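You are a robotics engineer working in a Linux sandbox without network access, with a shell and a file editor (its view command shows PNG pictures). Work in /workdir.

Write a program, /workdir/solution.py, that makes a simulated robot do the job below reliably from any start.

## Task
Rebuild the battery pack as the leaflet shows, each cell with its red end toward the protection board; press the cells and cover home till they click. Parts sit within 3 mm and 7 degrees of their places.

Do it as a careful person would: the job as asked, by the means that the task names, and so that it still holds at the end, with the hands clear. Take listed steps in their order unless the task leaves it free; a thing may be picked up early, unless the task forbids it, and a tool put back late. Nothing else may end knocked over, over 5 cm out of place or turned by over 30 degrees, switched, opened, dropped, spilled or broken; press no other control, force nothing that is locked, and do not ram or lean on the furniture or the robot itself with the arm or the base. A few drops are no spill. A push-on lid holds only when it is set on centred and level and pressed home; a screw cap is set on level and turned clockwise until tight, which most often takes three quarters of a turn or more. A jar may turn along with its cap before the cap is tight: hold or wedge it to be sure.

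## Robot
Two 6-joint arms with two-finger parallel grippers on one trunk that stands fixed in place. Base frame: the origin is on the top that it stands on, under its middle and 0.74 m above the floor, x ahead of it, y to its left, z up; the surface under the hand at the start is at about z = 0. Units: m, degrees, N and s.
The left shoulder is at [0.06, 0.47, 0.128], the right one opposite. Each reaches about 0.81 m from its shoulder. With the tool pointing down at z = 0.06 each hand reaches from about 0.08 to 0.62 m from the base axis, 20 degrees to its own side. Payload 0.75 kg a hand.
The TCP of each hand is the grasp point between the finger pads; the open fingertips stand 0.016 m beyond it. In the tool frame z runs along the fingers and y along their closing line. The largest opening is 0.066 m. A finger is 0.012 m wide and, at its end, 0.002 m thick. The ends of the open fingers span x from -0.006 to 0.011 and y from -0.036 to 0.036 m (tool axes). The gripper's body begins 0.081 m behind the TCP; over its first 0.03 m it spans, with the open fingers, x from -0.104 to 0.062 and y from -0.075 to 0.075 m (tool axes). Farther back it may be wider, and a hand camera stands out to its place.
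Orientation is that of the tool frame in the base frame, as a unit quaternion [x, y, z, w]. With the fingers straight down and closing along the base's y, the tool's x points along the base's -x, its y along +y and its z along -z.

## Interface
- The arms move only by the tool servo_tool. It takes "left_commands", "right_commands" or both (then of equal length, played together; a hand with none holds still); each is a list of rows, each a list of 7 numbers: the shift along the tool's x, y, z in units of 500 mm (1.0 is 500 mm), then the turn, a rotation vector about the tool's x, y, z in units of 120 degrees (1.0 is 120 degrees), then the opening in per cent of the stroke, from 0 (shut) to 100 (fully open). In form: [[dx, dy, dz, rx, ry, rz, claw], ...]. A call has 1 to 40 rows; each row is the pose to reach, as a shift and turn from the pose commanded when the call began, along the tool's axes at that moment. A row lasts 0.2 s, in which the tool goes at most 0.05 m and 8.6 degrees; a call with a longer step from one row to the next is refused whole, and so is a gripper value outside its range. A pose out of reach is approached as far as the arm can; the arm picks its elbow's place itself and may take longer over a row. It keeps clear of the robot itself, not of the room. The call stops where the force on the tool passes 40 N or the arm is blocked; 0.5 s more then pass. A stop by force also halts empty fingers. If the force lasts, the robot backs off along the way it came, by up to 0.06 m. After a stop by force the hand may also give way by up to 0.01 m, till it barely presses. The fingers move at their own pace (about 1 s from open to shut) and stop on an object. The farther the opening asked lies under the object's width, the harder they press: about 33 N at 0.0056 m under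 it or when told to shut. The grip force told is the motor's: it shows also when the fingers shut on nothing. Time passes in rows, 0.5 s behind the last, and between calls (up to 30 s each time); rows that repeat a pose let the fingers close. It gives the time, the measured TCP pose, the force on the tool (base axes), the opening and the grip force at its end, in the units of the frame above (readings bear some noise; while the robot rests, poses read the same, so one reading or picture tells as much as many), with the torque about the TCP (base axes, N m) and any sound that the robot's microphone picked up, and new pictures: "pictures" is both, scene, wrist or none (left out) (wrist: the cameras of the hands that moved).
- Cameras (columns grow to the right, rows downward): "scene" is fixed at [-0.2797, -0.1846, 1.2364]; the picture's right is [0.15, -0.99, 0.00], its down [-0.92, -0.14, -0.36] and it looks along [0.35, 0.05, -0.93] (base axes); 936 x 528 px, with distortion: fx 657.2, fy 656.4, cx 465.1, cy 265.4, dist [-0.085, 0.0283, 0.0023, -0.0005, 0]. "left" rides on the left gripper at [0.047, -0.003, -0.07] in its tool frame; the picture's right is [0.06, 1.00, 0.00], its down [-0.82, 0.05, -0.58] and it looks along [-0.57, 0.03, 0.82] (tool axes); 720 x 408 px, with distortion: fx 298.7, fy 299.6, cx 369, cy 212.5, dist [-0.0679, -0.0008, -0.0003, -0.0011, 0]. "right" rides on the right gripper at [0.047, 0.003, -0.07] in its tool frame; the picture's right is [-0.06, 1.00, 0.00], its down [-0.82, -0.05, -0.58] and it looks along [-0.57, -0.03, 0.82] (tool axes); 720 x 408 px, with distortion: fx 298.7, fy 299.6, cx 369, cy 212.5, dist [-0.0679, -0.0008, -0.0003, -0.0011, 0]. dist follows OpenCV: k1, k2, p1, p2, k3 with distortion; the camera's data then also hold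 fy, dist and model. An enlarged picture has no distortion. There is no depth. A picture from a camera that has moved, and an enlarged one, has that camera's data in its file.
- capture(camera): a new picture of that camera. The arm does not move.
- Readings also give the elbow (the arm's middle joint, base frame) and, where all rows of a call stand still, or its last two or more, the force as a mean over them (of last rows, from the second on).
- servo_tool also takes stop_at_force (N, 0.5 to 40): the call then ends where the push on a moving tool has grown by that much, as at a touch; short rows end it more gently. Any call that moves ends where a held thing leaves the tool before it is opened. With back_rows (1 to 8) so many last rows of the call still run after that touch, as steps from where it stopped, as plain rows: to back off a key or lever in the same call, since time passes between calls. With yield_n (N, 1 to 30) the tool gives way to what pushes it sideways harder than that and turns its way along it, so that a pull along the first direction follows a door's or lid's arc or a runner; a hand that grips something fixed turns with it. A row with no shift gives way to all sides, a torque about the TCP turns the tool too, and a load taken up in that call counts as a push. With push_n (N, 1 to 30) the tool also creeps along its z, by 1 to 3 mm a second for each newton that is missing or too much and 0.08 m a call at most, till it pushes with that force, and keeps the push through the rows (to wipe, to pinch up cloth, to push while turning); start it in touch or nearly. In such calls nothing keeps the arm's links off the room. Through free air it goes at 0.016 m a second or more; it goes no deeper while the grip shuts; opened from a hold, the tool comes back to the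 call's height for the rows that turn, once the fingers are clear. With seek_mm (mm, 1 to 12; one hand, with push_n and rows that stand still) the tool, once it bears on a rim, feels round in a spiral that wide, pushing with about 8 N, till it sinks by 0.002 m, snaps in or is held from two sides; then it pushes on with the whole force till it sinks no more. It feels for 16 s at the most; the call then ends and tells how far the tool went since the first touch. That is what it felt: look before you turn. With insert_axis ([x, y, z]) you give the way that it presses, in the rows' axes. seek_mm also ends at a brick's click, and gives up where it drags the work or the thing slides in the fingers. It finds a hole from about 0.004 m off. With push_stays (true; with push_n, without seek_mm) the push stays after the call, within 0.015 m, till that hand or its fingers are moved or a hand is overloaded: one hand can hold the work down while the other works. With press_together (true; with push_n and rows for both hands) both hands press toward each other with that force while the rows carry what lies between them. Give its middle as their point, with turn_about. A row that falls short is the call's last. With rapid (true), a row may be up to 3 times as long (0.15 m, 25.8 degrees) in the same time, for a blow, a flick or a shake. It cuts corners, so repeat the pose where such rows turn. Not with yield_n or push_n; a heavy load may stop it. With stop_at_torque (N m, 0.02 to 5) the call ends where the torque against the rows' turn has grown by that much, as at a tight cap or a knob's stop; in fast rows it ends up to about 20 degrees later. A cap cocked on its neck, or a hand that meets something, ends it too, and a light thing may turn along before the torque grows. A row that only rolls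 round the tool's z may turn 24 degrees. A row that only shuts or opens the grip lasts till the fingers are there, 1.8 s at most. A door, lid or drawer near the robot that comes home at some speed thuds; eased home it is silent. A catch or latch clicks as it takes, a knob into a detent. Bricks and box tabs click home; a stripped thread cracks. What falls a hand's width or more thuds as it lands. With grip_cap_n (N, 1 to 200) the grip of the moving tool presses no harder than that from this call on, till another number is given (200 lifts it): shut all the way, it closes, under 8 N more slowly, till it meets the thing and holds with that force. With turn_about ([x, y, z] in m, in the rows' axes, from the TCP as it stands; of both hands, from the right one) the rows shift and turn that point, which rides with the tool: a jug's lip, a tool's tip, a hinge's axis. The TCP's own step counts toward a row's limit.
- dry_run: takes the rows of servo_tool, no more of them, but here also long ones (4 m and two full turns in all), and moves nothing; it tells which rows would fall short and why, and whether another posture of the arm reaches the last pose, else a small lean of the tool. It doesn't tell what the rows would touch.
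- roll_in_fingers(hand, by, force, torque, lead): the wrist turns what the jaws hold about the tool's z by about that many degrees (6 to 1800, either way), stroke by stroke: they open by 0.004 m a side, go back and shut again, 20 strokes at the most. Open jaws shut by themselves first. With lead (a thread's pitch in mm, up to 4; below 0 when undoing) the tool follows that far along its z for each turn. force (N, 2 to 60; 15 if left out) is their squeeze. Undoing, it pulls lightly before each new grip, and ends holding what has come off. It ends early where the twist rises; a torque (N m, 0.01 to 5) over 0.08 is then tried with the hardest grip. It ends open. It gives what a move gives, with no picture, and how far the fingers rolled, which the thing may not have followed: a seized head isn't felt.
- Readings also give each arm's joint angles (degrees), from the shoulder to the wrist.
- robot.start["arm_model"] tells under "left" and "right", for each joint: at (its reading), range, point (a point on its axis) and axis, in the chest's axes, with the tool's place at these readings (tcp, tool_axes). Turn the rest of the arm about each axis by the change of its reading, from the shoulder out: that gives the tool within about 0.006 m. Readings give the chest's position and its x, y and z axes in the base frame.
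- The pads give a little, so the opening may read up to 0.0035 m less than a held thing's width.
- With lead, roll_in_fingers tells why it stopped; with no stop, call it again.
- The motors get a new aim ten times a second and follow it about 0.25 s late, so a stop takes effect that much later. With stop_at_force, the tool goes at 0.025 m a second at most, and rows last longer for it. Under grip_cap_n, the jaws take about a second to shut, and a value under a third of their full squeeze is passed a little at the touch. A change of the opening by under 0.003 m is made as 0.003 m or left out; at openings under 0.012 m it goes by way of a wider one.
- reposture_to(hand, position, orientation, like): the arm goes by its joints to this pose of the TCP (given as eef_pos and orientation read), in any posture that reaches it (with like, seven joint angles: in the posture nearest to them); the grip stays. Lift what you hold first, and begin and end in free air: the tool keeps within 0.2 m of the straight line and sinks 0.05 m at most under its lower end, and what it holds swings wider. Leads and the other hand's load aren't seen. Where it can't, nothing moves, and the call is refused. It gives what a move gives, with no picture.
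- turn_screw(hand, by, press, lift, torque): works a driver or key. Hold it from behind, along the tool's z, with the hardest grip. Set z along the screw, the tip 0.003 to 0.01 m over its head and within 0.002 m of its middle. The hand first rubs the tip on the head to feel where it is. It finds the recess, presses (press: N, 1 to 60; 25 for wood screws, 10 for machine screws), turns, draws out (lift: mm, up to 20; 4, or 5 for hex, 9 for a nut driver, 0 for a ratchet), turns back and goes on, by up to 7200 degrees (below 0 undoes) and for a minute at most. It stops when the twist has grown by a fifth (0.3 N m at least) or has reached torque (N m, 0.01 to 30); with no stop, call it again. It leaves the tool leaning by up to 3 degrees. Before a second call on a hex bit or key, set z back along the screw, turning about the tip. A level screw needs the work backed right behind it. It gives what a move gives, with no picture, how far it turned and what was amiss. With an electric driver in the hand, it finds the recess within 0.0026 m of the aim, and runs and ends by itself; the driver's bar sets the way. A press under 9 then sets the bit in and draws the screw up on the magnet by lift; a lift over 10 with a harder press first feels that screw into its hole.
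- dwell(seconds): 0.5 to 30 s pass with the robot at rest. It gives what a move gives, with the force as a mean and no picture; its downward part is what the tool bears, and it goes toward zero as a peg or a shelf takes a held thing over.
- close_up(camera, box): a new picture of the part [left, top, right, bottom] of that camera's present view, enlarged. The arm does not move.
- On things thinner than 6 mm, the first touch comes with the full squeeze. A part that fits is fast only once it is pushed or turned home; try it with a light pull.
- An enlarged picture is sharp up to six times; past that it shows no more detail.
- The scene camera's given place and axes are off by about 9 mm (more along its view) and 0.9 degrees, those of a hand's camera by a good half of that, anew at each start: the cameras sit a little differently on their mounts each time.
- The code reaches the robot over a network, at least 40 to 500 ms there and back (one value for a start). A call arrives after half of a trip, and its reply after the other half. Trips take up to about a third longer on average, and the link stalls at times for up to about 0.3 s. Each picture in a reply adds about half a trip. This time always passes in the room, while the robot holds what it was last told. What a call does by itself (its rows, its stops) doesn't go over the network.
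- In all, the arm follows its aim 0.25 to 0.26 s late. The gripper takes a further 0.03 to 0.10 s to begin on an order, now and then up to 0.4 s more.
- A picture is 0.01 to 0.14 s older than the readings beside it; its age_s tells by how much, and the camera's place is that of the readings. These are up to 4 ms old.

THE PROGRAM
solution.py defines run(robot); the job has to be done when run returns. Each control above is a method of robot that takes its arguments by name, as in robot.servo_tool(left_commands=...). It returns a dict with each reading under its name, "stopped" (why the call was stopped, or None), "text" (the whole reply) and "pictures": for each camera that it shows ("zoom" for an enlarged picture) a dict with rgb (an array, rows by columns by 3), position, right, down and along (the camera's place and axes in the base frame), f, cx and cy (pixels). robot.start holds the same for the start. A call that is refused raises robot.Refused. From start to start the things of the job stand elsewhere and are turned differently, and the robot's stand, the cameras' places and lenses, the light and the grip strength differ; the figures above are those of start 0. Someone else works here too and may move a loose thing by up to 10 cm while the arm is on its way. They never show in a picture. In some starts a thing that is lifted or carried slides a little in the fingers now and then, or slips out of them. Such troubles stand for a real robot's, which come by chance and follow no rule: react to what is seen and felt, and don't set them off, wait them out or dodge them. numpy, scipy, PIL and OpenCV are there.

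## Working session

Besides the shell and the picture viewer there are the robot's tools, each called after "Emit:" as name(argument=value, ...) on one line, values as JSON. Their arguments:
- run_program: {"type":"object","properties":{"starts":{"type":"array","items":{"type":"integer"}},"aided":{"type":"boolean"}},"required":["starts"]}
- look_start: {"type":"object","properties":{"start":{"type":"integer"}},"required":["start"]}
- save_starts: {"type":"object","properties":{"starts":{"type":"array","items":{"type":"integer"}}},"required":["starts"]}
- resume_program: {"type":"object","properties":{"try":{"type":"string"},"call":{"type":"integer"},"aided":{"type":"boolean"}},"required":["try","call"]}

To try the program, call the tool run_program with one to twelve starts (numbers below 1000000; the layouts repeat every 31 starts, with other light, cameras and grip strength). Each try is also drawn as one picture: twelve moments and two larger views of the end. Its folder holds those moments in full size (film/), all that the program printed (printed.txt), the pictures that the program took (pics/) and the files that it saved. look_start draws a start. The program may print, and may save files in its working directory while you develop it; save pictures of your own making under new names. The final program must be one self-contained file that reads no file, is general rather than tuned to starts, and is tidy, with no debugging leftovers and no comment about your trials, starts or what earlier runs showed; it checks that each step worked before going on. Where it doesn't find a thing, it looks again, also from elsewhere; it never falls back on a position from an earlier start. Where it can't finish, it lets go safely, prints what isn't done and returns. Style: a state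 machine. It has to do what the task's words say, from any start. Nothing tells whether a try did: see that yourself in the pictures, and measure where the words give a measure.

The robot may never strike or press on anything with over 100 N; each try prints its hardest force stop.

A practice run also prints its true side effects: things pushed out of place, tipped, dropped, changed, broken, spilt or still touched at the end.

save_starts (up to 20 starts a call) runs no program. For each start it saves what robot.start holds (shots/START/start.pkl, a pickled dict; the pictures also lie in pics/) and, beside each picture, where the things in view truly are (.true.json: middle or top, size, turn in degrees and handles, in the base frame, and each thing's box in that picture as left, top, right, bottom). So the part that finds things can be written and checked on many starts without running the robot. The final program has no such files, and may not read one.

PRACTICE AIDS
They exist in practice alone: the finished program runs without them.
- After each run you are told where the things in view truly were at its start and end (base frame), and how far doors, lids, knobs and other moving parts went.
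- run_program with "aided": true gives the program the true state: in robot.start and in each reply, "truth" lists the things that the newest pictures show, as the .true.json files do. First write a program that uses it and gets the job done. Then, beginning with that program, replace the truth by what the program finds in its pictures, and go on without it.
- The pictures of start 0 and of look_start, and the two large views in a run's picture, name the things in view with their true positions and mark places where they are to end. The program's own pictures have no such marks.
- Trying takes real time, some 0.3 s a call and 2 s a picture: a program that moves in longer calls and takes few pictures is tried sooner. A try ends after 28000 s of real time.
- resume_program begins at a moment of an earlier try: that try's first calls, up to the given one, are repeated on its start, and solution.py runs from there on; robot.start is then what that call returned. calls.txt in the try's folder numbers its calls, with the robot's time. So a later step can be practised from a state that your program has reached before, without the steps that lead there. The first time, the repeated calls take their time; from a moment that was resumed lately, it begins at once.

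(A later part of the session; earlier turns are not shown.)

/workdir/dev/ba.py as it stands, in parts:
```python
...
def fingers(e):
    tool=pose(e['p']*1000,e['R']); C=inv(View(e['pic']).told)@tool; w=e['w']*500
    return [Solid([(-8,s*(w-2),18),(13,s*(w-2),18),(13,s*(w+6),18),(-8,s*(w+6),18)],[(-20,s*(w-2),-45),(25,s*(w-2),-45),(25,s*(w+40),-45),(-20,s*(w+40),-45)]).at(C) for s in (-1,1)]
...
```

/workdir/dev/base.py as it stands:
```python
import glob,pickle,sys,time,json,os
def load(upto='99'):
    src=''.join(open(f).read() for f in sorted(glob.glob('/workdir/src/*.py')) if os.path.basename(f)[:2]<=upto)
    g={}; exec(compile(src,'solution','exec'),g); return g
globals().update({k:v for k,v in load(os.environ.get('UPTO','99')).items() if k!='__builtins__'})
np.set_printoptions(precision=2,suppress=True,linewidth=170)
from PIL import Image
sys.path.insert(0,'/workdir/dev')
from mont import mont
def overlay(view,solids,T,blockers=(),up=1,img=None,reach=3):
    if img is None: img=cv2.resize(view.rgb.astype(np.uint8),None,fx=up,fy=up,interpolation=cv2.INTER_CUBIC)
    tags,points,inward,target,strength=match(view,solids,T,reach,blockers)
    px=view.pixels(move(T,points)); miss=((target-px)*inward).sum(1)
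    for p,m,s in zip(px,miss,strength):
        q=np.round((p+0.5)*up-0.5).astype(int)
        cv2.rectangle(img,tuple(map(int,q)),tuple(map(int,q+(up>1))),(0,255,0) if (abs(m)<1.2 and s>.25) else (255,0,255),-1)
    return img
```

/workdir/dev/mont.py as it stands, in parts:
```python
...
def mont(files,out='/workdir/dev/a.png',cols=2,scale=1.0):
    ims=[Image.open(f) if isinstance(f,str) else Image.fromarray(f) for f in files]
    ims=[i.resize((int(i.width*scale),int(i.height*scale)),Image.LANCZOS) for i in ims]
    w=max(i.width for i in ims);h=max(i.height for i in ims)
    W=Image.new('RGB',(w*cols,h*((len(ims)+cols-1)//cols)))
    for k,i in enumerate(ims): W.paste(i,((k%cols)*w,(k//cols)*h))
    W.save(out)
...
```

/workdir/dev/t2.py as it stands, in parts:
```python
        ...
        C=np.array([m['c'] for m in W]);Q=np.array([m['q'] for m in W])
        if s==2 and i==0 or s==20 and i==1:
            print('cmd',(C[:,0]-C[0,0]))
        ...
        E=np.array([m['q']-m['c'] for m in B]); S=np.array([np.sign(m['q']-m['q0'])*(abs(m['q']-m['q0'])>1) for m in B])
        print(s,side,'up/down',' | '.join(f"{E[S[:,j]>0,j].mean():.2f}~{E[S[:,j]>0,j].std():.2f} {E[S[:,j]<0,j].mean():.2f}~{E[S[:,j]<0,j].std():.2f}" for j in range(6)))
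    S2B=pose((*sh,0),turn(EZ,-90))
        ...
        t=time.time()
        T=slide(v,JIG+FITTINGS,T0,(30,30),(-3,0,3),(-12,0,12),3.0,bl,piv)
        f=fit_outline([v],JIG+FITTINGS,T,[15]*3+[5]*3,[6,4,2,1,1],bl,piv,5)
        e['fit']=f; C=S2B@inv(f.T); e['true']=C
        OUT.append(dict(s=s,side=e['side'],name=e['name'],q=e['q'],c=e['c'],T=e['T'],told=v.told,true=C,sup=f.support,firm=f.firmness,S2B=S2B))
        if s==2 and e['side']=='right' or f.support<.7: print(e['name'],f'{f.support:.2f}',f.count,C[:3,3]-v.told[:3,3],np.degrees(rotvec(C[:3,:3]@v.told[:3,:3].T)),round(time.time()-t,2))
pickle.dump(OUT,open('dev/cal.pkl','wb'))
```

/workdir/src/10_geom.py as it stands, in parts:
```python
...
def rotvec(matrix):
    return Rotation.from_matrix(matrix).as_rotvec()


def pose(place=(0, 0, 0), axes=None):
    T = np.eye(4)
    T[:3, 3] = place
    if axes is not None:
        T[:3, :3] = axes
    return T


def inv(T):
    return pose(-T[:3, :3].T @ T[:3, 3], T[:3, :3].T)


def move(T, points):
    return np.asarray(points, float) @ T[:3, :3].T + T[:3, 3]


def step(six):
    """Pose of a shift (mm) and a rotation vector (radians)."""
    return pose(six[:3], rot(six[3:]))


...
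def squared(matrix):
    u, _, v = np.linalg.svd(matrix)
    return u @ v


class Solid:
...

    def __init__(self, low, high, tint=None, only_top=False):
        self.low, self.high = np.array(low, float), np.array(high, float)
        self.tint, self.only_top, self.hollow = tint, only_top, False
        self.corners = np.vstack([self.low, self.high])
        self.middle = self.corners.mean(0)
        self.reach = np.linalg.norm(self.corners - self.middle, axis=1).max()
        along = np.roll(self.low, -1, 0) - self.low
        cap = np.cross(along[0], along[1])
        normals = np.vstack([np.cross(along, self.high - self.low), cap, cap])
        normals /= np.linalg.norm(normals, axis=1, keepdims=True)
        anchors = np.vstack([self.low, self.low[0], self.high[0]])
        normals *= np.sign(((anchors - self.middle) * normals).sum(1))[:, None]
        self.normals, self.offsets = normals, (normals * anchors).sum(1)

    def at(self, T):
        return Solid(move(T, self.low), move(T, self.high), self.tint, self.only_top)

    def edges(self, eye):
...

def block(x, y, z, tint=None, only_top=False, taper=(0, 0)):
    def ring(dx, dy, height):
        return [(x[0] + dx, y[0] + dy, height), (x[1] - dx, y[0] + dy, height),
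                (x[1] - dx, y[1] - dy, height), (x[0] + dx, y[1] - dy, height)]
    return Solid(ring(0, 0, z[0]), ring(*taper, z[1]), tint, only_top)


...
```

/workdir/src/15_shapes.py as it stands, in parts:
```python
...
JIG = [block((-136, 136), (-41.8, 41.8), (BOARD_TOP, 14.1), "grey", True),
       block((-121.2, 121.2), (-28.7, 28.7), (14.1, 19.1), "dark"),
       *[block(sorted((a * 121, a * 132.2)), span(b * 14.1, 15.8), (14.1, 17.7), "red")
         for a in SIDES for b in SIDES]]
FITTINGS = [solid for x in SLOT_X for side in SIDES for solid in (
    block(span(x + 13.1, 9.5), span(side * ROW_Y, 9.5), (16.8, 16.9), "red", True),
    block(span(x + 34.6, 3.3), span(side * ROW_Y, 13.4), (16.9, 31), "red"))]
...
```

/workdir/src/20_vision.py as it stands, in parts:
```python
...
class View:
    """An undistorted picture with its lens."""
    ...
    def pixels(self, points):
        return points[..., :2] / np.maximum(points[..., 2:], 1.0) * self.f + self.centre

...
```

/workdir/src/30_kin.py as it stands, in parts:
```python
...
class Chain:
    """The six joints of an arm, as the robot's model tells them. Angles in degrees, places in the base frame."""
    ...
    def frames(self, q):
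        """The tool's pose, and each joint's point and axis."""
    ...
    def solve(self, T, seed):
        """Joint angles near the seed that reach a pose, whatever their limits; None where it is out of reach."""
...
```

```bash
cd /workdir; cat > dev/t3.py <<'E'
from ba import *
np.set_printoptions(precision=2)
OUT=pickle.load(open('dev/cal.pkl','rb'))
def torques(ch,q):
    T,P,A=ch.frames(q)
    cm=[(P[1]+P[2])/2,(P[2]+P[4])/2,(P[4]+T[:3,3])/2-T[:3,0]*10]; m=[0.8,0.8,0.8]; first=[1,2,5]
    tau=np.zeros(6)
    for c,mm,l in zip(cm,m,first):
        for j in range(l+1): tau[j]+=A[j]@np.cross(c-P[j],[0,0,-9.81*mm])/1000
    return tau
for s in (2,7,20):
  st=pickle.load(open(f'shots/{s}/start.pkl','rb'))
  for side in ('right','left'):
    ch=Chain(st['arm_model'][side],st); D=[o for o in OUT if o['s']==s and o['side']==side and o['sup']>0.6]
    D=[o for o in D if 'w' not in o['name'] or o['name'][-2:] in('w1','w9','17')]
    mount=pose(np.mean([(inv(o['T'])@o['told'])[:3,3] for o in D],0),squared(np.mean([(inv(o['T'])@o['told'])[:3,:3] for o in D],0)))
    for o in D: o['q2']=ch.solve(o['told']@inv(mount),o['q']); o['tau']=torques(ch,o['q2'])
    for name,sig in (('offsets',(0,0,0)),('flex',(1,0,0)),('flex+play',(1,1,0)),('flex+play+dir',(1,1,1))):
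        def pred(x,o): return ch.at(o['q2']+x[:6]+sig[0]*x[12:18]*o['tau']+sig[1]*x[18:24]*np.tanh(o['tau']/0.03)+sig[2]*x[24:30]*np.clip((o['c']-o['q2'])/.2,-1,1))@mount@step(x[6:12]*[1,1,1,.01745,.01745,.01745])
        def errs(x): return np.array([np.r_[move(pred(x,o),(0,0,110))-move(o['true'],(0,0,110)),np.degrees(rotvec(pred(x,o)[:3,:3]@o['true'][:3,:3].T))] for o in D])
        def res(x): return np.r_[(errs(x)/[.5,.5,.5,.2,.2,.2]).ravel(),x/np.r_[[2]*6,[3]*3,[.4]*3,[.5]*6,[.5]*6,[.3]*6]]
        r=least_squares(res,np.zeros(30),loss='soft_l1'); x=r.x
        print(s,side,name,'rms',np.sqrt((errs(x)**2).mean(0)),*(('\n   off',x[:6],'cam',x[6:12],'\n   flex',x[12:18],'play',x[18:24],'dir',x[24:]) if name=='flex+play+dir' else ()))
E
python3 dev/t3.py; cat > dev/t4.py <<'E'
from ba import *
OUT=pickle.load(open('dev/cal.pkl','rb')); ims=[]
for s,n in ((7,'right14'),(20,'leftw17'),(20,'right14'),(20,'left10')):
    e=[e for e in pickle.load(open(f'runs/006_start{s}/log.pkl','rb'))[0] if e['name']==n][0]; o=[o for o in OUT if o['s']==s and o['name']==n][0]
    ims.append(overlay(View(e['pic']),JIG+FITTINGS,inv(o['true'])@o['S2B'],fingers(dict(p=e['T'][:3,3]/1e3,R=e['T'][:3,:3],w=e['w']/1e3,pic=e['pic']))))
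mont(ims)
E
python3 dev/t4.py
```

```text
2 right offsets rms [0.53 0.74 1.26 0.36 0.85 0.12]
2 right flex rms [0.55 0.73 1.17 0.35 0.86 0.12]
2 right flex+play rms [0.56 0.72 1.16 0.35 0.86 0.12]
2 right flex+play+dir rms [0.49 0.68 1.12 0.36 0.87 0.12] 
   off [-0.4   0.13  0.41  1.05 -0.41 -0.36] cam [ 0.99 -2.52  0.23 -0.19  0.16  0.07] 
   flex [ 0.   -0.03 -0.06  0.01  0.07  0.  ] play [0.   0.01 0.03 0.04 0.01 0.02] dir [ 0.01 -0.01  0.02  0.16  0.05 -0.03]
2 left offsets rms [0.39 1.02 1.37 0.19 0.71 0.16]
2 left flex rms [0.44 0.92 1.24 0.19 0.71 0.16]
2 left flex+play rms [0.44 0.88 1.25 0.19 0.7  0.16]
2 left flex+play+dir rms [0.45 0.85 1.21 0.18 0.69 0.16] 
   off [-0.95  1.05  0.36  1.19  1.46 -2.04] cam [ 4.84 -4.18 -2.42 -0.42 -0.31 -0.16] 
   flex [ 0.   -0.05 -0.25  0.04 -0.24 -0.01] play [-0.    0.06  0.02 -0.06  0.05 -0.19] dir [-0.01 -0.02 -0.01  0.03  0.06 -0.05]
7 right offsets rms [0.52 0.67 1.28 0.37 0.86 0.06]
7 right flex rms [0.47 0.66 1.2  0.36 0.87 0.06]
7 right flex+play rms [0.53 0.61 1.19 0.37 0.87 0.04]
7 right flex+play+dir rms [0.51 0.64 1.13 0.36 0.88 0.04] 
   off [ 0.85  0.34  0.5  -2.01 -0.18  1.32] cam [ 5.69 -1.87 -4.65  0.09 -0.46 -0.24] 
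   flex [ 0.   -0.01 -0.31 -0.01  0.08 -0.  ] play [ 0.    0.02  0.03  0.09  0.07 -0.11] dir [-0.01 -0.03 -0.   -0.03 -0.01  0.02]
7 left offsets rms [0.42 0.56 1.02 0.14 0.63 0.11]
7 left flex rms [0.37 0.56 0.97 0.14 0.64 0.11]
7 left flex+play rms [0.32 0.57 0.96 0.13 0.65 0.11]
7 left flex+play+dir rms [0.32 0.54 0.96 0.13 0.64 0.1 ] 
   off [ 0.18  0.04 -0.01 -0.01  0.11  4.2 ] cam [-0.78 -0.48  0.86  0.28 -0.4  -0.37] 
   flex [ 0.   -0.01 -0.02  0.05 -0.05 -0.  ] play [-0.    0.   -0.    0.07  0.09 -0.1 ] dir [-0.   -0.01 -0.02  0.05  0.02 -0.05]
20 right offsets rms [1.36 1.21 2.1  0.56 1.04 0.11]
20 right flex rms [1.32 1.18 1.97 0.57 1.04 0.1 ]
20 right flex+play rms [1.31 1.21 1.96 0.56 1.04 0.1 ]
20 right flex+play+dir rms [1.25 0.92 2.   0.55 1.04 0.1 ] 
   off [-2.02 -0.43 -0.38  3.56  2.14 -5.36] cam [ 0.24 -0.54  1.7  -0.86  0.43  0.12] 
   flex [ 0.   -0.04  0.08 -0.12  0.39  0.  ] play [-0.   -0.03 -0.02  0.04  0.09  0.12] dir [ 0.26 -0.12 -0.1  -0.25  0.11  0.13]
20 left offsets rms [1.26 2.56 2.03 1.87 0.96 0.72]
20 left flex rms [1.21 2.58 1.91 1.87 0.97 0.72]
20 left flex+play rms [1.23 2.57 1.86 1.86 0.98 0.72]
20 left flex+play+dir rms [1.23 2.63 1.87 1.84 0.98 0.72] 
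   off [ 1.45  0.41 -0.12 -2.23 -1.47  0.16] cam [ 3.16 -1.12 -9.31 -0.16  0.01 -0.04] 
   flex [-0.   -0.05  0.05 -0.   -0.15 -0.01] play [ 0.    0.03 -0.01  0.09 -0.36 -0.25] dir [-0.03 -0.02 -0.   -0.06 -0.12  0.  ]
```

View /workdir/dev/a.png

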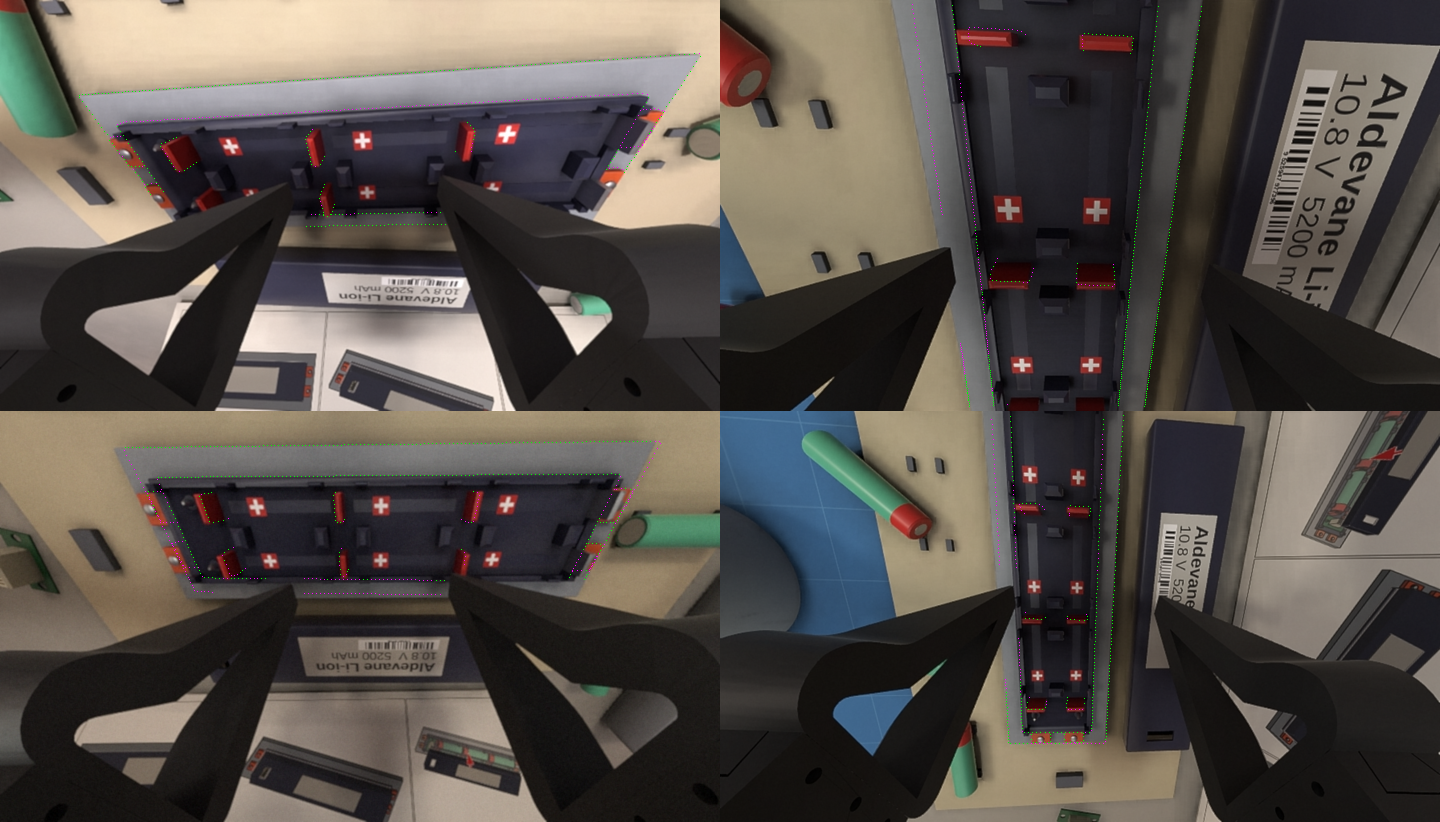

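```bash
cd /workdir; python3 - <<'E'
p='/workdir/src/10_geom.py'; s=open(p).read()
s=s.replace('''    def __init__(self, low, high, tint=None, only_top=False):''','''    def __init__(self, low, high, tint=None, only_top=False, hollow=False):''')
s=s.replace("self.hollow = tint, only_top, False","self.hollow = tint, only_top, hollow")
s=s.replace("self.tint, self.only_top)\n","self.tint, self.only_top, self.hollow)\n")
s=s.replace("only_top=False, taper=(0, 0)):","only_top=False, taper=(0, 0), hollow=False):").replace("ring(*taper, z[1]), tint, only_top)","ring(*taper, z[1]), tint, only_top, hollow)")
open(p,'w').write(s)
p='/workdir/src/15_shapes.py'; s=open(p).read()
s=s.replace('(14.1, 19.1), "dark")','(14.1, 19.1), "dark", hollow=True)')
open(p,'w').write(s)
p='/workdir/dev/t2.py'; s=open(p).read()
s=s.replace("if s==2 and i==0 or s==20 and i==1:","if 0:").replace("        print(s,side,'up/down'","        if 0: print(s,side,'up/down'").replace("if s==2 and e['side']=='right' or f.support<.7: print(e","if f.support<.85: print(s,e")
s=s.replace("[6,4,2,1,1]","[8,8,6,4,2,1,1]").replace("(-12,0,12)","(-14,-7,0,7,14)")
open(p,'w').write(s)
E
python3 dev/t2.py 2>&1 | grep -v -i warn;  python3 dev/t3.py
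```

```text
2 right0 0.83 328 [-5.7 -2.  -2.2] [ 1.8 -0.6 -0.2] 0.26
2 right1 0.80 432 [ 0.7  3.5 -0.2] [ 0.5  1.2 -0.1] 0.34
2 right2 0.66 185 [-4.5  3.9 -7.1] [ 0.3 -1.2 -0.9] 0.16
2 right3 0.73 179 [-6.6  1.6 -9.1] [ 0.9 -1.5 -0.8] 0.16
2 right4 0.75 267 [-3.  -3.7 -2.5] [ 1.1  0.2 -0.5] 0.22
2 right11 0.80 479 [-0.7  2.6 -0.4] [ 0.6  0.9 -0.2] 0.37
2 right14 0.74 530 [-0.2  1.7 -0.3] [ 0.8  1.  -0.3] 0.34
2 right15 0.83 447 [-2.   0.4 -1.4] [ 1.1  0.2 -0.3] 0.27
2 left1 0.82 441 [ 0.5 10.2 -2.1] [ 0.5  1.7 -1.2] 0.35
2 left2 0.72 197 [-3.2 10.3 -8.8] [ 0.9 -0.7 -1.2] 0.16
2 left3 0.67 160 [-1.9 11.5 -5.8] [ 0.6 -0.1 -0.6] 0.15
2 left4 0.76 269 [ 6.1 11.  -2.3] [ 0.3  1.8 -0.5] 0.22
2 left8 0.79 400 [10.8 10.5 -4.8] [ 0.5  2.6 -0.5] 0.28
2 left11 0.81 482 [ 0.   9.6 -2.2] [ 0.6  1.5 -1.1] 0.37
2 left14 0.78 552 [ 0.2  8.4 -2. ] [ 0.9  1.7 -0.9] 0.34
7 right0 0.79 363 [-5.2  6.2 -0.2] [-1.3 -2.1 -0. ] 0.28
7 right1 0.81 486 [-4.7 11.6  1.3] [-1.5 -1.7 -0.5] 0.38
7 right2 0.63 183 [-8.8  7.6 -4.2] [-0.2 -3.6  0.4] 0.17
7 right3 0.71 181 [-9.6  6.6 -5. ] [-1.1 -4.   0.4] 0.16
7 right4 0.80 279 [-5.8 -1.7  4.3] [-1.4 -2.2  0.5] 0.21
7 right5 0.85 479 [-5.7 -0.4  3. ] [-0.9 -2.   0.4] 0.28
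7 right10 0.80 513 [-8.7  2.9  4.9] [-1.  -3.1  0.1] 0.35
7 right11 0.80 509 [-4.9 10.7  1.1] [-1.4 -1.6 -0.1] 0.39
7 right13 0.78 433 [4.6 7.5 1.9] [-0.4 -1.  -0.4] 0.27
7 right14 0.58 559 [-5.1  9.8  1.2] [-1.2 -1.6  0.1] 0.33
7 right15 0.66 466 [-4.5  8.4  1.1] [-1.1 -1.6  0.5] 0.24
7 left2 0.76 189 [-4.5 -3.9 -4.1] [-0.9 -1.2  3.8] 0.17
7 left3 0.80 163 [-6.8 -6.3 -4.5] [-0.2 -1.3  4.3] 0.16
7 left4 0.83 282 [-5.4 -0.4 -0. ] [0.1 0.3 4.1] 0.23
20 right0 0.82 290 [  2.4 -12.3   6.9] [3.  1.6 3.2] 0.26
20 right1 0.78 432 [  9.1 -11.6   9.9] [1.  3.4 3.4] 0.34
20 right2 0.74 204 [10.5 -8.  11.6] [0.1 3.7 3. ] 0.17
20 right3 0.73 171 [ 0.3 -4.7 -0.6] [0.4 0.4 2.1] 0.14
20 right4 0.78 254 [ 4.4 -6.8  2.6] [1.9 3.2 2.4] 0.19
20 right5 0.84 438 [ 9.3 -6.2  2.3] [1.4 5.  2.5] 0.27
20 right8 0.71 313 [ 7.5 -6.2  5.4] [-0.2  3.6  3.1] 0.22
20 right10 0.82 460 [ 9.4 -7.6  5.4] [1.4 5.2 3. ] 0.32
20 right11 0.78 572 [  7.1 -10.1   9.6] [0.9 3.1 3.2] 0.46
20 right14 0.76 645 [ 6.7 -7.2  9.5] [0.4 3.  3. ] 0.42
20 left1 0.83 446 [-12.2  -4.4   4. ] [-0.  -2.7 -1.3] 0.34
20 left2 0.65 190 [-15.4   5.1   7. ] [-2.2 -2.7 -3. ] 0.16
20 left3 0.76 161 [-13.3  -2.7   1. ] [ 0.2 -4.6 -1.6] 0.14
20 left4 0.78 256 [1.  2.8 6.1] [-0.3 -2.7 -2.3] 0.21
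20 left11 0.83 583 [-13.1  -3.5   4. ] [-0.1 -2.9 -1.6] 0.45
20 left14 0.81 634 [-13.   -2.1   3.9] [-0.3 -2.9 -1.9] 0.43
2 right offsets rms [0.6  0.88 1.6  0.26 0.83 0.18]
2 right flex rms [0.62 0.85 1.55 0.26 0.83 0.18]
2 right flex+play rms [0.61 0.82 1.54 0.27 0.84 0.18]
2 right flex+play+dir rms [0.6  0.83 1.56 0.27 0.83 0.18] 
   off [-0.4   0.06  0.45  1.11 -0.5  -0.36] cam [ 1.25 -2.31 -0.37 -0.19  0.13  0.05] 
   flex [ 0.   -0.02 -0.06 -0.02  0.02 -0.  ] play [-0.    0.    0.03  0.02 -0.03 -0.03] dir [ 0.    0.01 -0.    0.06  0.   -0.01]
2 left offsets rms [0.45 0.89 1.35 0.2  0.69 0.12]
2 left flex rms [0.48 0.81 1.25 0.2  0.69 0.12]
2 left flex+play rms [0.47 0.78 1.26 0.2  0.69 0.11]
2 left flex+play+dir rms [0.46 0.75 1.23 0.19 0.68 0.11] 
   off [-0.93  0.84  0.21  1.15  1.4  -2.02] cam [ 4.94 -4.39 -1.73 -0.38 -0.31 -0.16] 
   flex [ 0.   -0.04 -0.16  0.06 -0.18 -0.01] play [-0.    0.05  0.01 -0.05  0.05 -0.19] dir [-0.01 -0.01 -0.    0.02  0.04 -0.04]
7 right offsets rms [0.5  0.74 1.39 0.27 0.69 0.09]
7 right flex rms [0.48 0.71 1.35 0.28 0.69 0.09]
7 right flex+play rms [0.5  0.67 1.34 0.28 0.7  0.08]
7 right flex+play+dir rms [0.48 0.65 1.31 0.29 0.7  0.08] 
   off [ 0.91  0.37  0.26 -2.14 -0.35  1.44] cam [ 5.52 -1.55 -5.4   0.15 -0.37 -0.2 ] 
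   flex [-0.   -0.01 -0.19 -0.08  0.03 -0.  ] play [ 0.    0.02  0.02  0.07 -0.02 -0.13] dir [ 0.01 -0.03 -0.   -0.03  0.02  0.02]
7 left offsets rms [0.41 0.6  1.03 0.14 0.62 0.11]
7 left flex rms [0.37 0.59 1.   0.14 0.63 0.11]
7 left flex+play rms [0.32 0.59 1.   0.13 0.64 0.1 ]
7 left flex+play+dir rms [0.33 0.57 1.   0.13 0.64 0.09] 
   off [ 0.19 -0.13 -0.04 -0.04  0.1   4.23] cam [-0.94 -0.69  1.35  0.29 -0.38 -0.36] 
   flex [-0.   -0.    0.    0.05  0.   -0.  ] play [ 0.   -0.01 -0.    0.1   0.09 -0.09] dir [ 0.   -0.01 -0.01  0.04  0.03 -0.05]
20 right offsets rms [1.13 1.13 1.4  0.21 0.83 0.17]
20 right flex rms [1.08 1.12 1.3  0.21 0.82 0.17]
20 right flex+play rms [1.09 1.13 1.28 0.2  0.82 0.12]
20 right flex+play+dir rms [1.04 0.82 1.34 0.2  0.83 0.12] 
   off [-2.04 -0.55 -0.39  3.52  2.12 -5.4 ] cam [ 0.47 -0.34  2.15 -0.71  0.35  0.09] 
   flex [-0.   -0.04  0.09 -0.1   0.53  0.01] play [ 0.   -0.03 -0.02  0.06  0.07  0.73] dir [ 0.23 -0.1  -0.08 -0.12  0.12  0.1 ]
20 left offsets rms [1.11 1.17 0.95 0.48 0.46 0.37]
20 left flex rms [1.07 1.2  0.93 0.47 0.46 0.37]
20 left flex+play rms [1.07 1.2  0.92 0.47 0.47 0.37]
20 left flex+play+dir rms [1.02 1.26 0.92 0.47 0.46 0.36] 
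   off [ 1.37  0.36  0.93 -2.19 -1.38  0.13] cam [ 3.05 -1.97 -9.55 -0.4   0.21  0.09] 
   flex [-0.   -0.02 -0.34 -0.01  0.14 -0.01] play [ 0.    0.02  0.05  0.05  0.04 -0.33] dir [ 0.09 -0.04 -0.08 -0.07  0.02  0.  ]
```

```bash
cd /workdir; sed -e "s/for name,sig in .*/for name,sig in (('offsets',(0,0,0)),):/" -e "s/for s in (2,7,20)/for s in (2,)/" dev/t3.py > dev/t3b.py; cat >> dev/t3b.py <<'E'
        for o,e in zip(D,errs(x)): print(o['name'],e,np.sqrt(np.diag(np.linalg.inv(o['firm'])))[3:]*57)
E
python3 dev/t3b.py | head -20; sed -i "s/for s,n in .*/for s,n in ((2,'right2'),(2,'right14'),(7,'right14'),(2,'right6')):/" dev/t4.py; python3 dev/t4.py
```

```text
2 right offsets rms [0.6  0.88 1.6  0.26 0.83 0.18]
right0 [ 2.1   2.33  1.16 -0.59  1.16 -0.06] [1.13 0.31 0.1 ]
right1 [-0.87 -1.34 -0.21  0.47 -0.5   0.1 ] [0.75 0.28 0.09]
right2 [ 0.33 -1.03  3.93  0.46  2.    0.62] [0.7  0.96 0.94]
right3 [ 0.3  -0.74  5.23  0.08  2.25  0.31] [0.77 0.62 0.6 ]
right4 [ 0.14  1.99 -0.23  0.    0.4  -0.04] [0.88 0.27 0.16]
right5 [-0.47  0.09  0.48 -0.08 -0.49 -0.  ] [0.48 0.15 0.06]
right6 [ 0.38  0.04 -0.11 -0.09  0.6  -0.08] [0.39 0.15 0.06]
right7 [-0.13  0.15 -0.14 -0.26 -0.29 -0.  ] [0.38 0.21 0.08]
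right8 [ 0.01 -0.2   0.96 -0.02 -0.54 -0.02] [0.45 0.23 0.09]
right9 [-0.19  0.19 -0.34 -0.1  -0.32 -0.  ] [0.35 0.16 0.06]
right10 [ 0.16  0.02 -0.33  0.04  0.25 -0.06] [0.53 0.19 0.07]
right11 [-0.02 -0.76 -0.4   0.29 -0.15  0.06] [0.49 0.17 0.06]
right12 [ 0.54  0.13  0.05 -0.12  0.09 -0.  ] [0.43 0.14 0.06]
right14 [-0.22 -0.1  -0.19  0.13 -0.33  0.03] [0.31 0.1  0.05]
right15 [-0.08  0.58 -0.06 -0.1   0.36 -0.23] [0.41 0.17 0.08]
rightw1 [-0.26 -0.2  -0.18  0.26 -0.1  -0.09] [0.23 0.13 0.05]
rightw9 [-0.4  -0.24 -0.37  0.24 -0.26 -0.06] [0.25 0.13 0.05]
rightw17 [-0.1  -0.1  -0.06  0.29 -0.06 -0.08] [0.23 0.13 0.05]
2 left offsets rms [0.45 0.89 1.35 0.2  0.69 0.12]
```

View /workdir/dev/a.png

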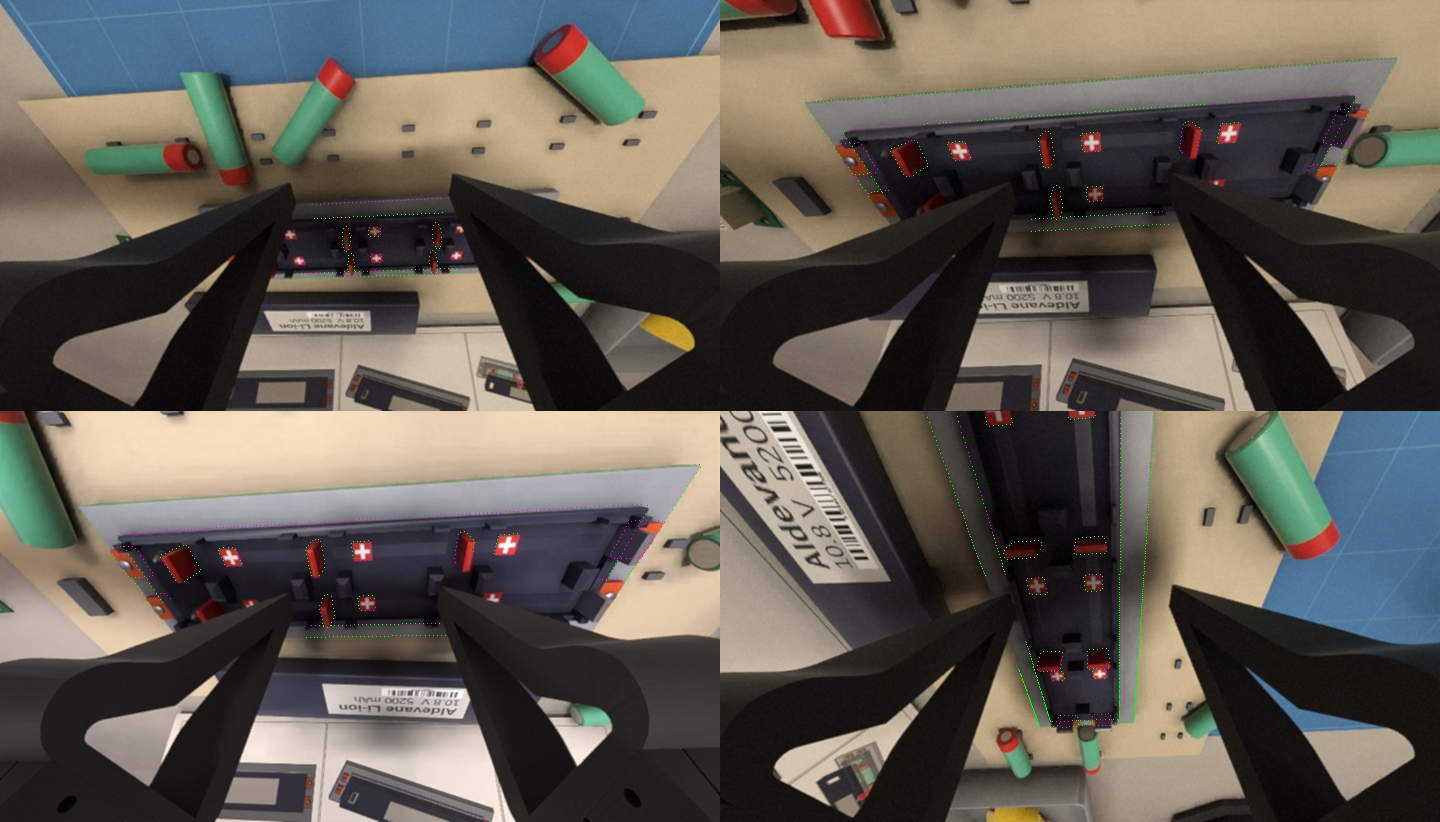

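```bash
cd /workdir
cat > dev/t5.py <<'E'
from ba import *
ims=[]
for s,n in ((2,'rightf100'),(2,'rightf15'),(20,'leftf100'),(7,'leftf0')):
    e=[e for e in pickle.load(open(f'runs/006_start{s}/log.pkl','rb'))[0] if e['name']==n][0]
    im=(255*(e['pic']['rgb']/255)**0.55).astype(np.uint8); v=View(e['pic']); C=inv(v.told)@e['T']; print(e['w'])
    for sg in (-1,1):
        for P in ((-6,sg*e['w']/2,16),(6,sg*e['w']/2,16),(0,sg*e['w']/2,0)):
            cv2.circle(im,tuple(int(a) for a in v.pixels(move(C,P))),3,(255,255,0),-1)
    ims.append(im)
mont(ims)
E
python3 dev/t5.py
```

```text
66.0
9.9
66.10000000000001
0.0
```

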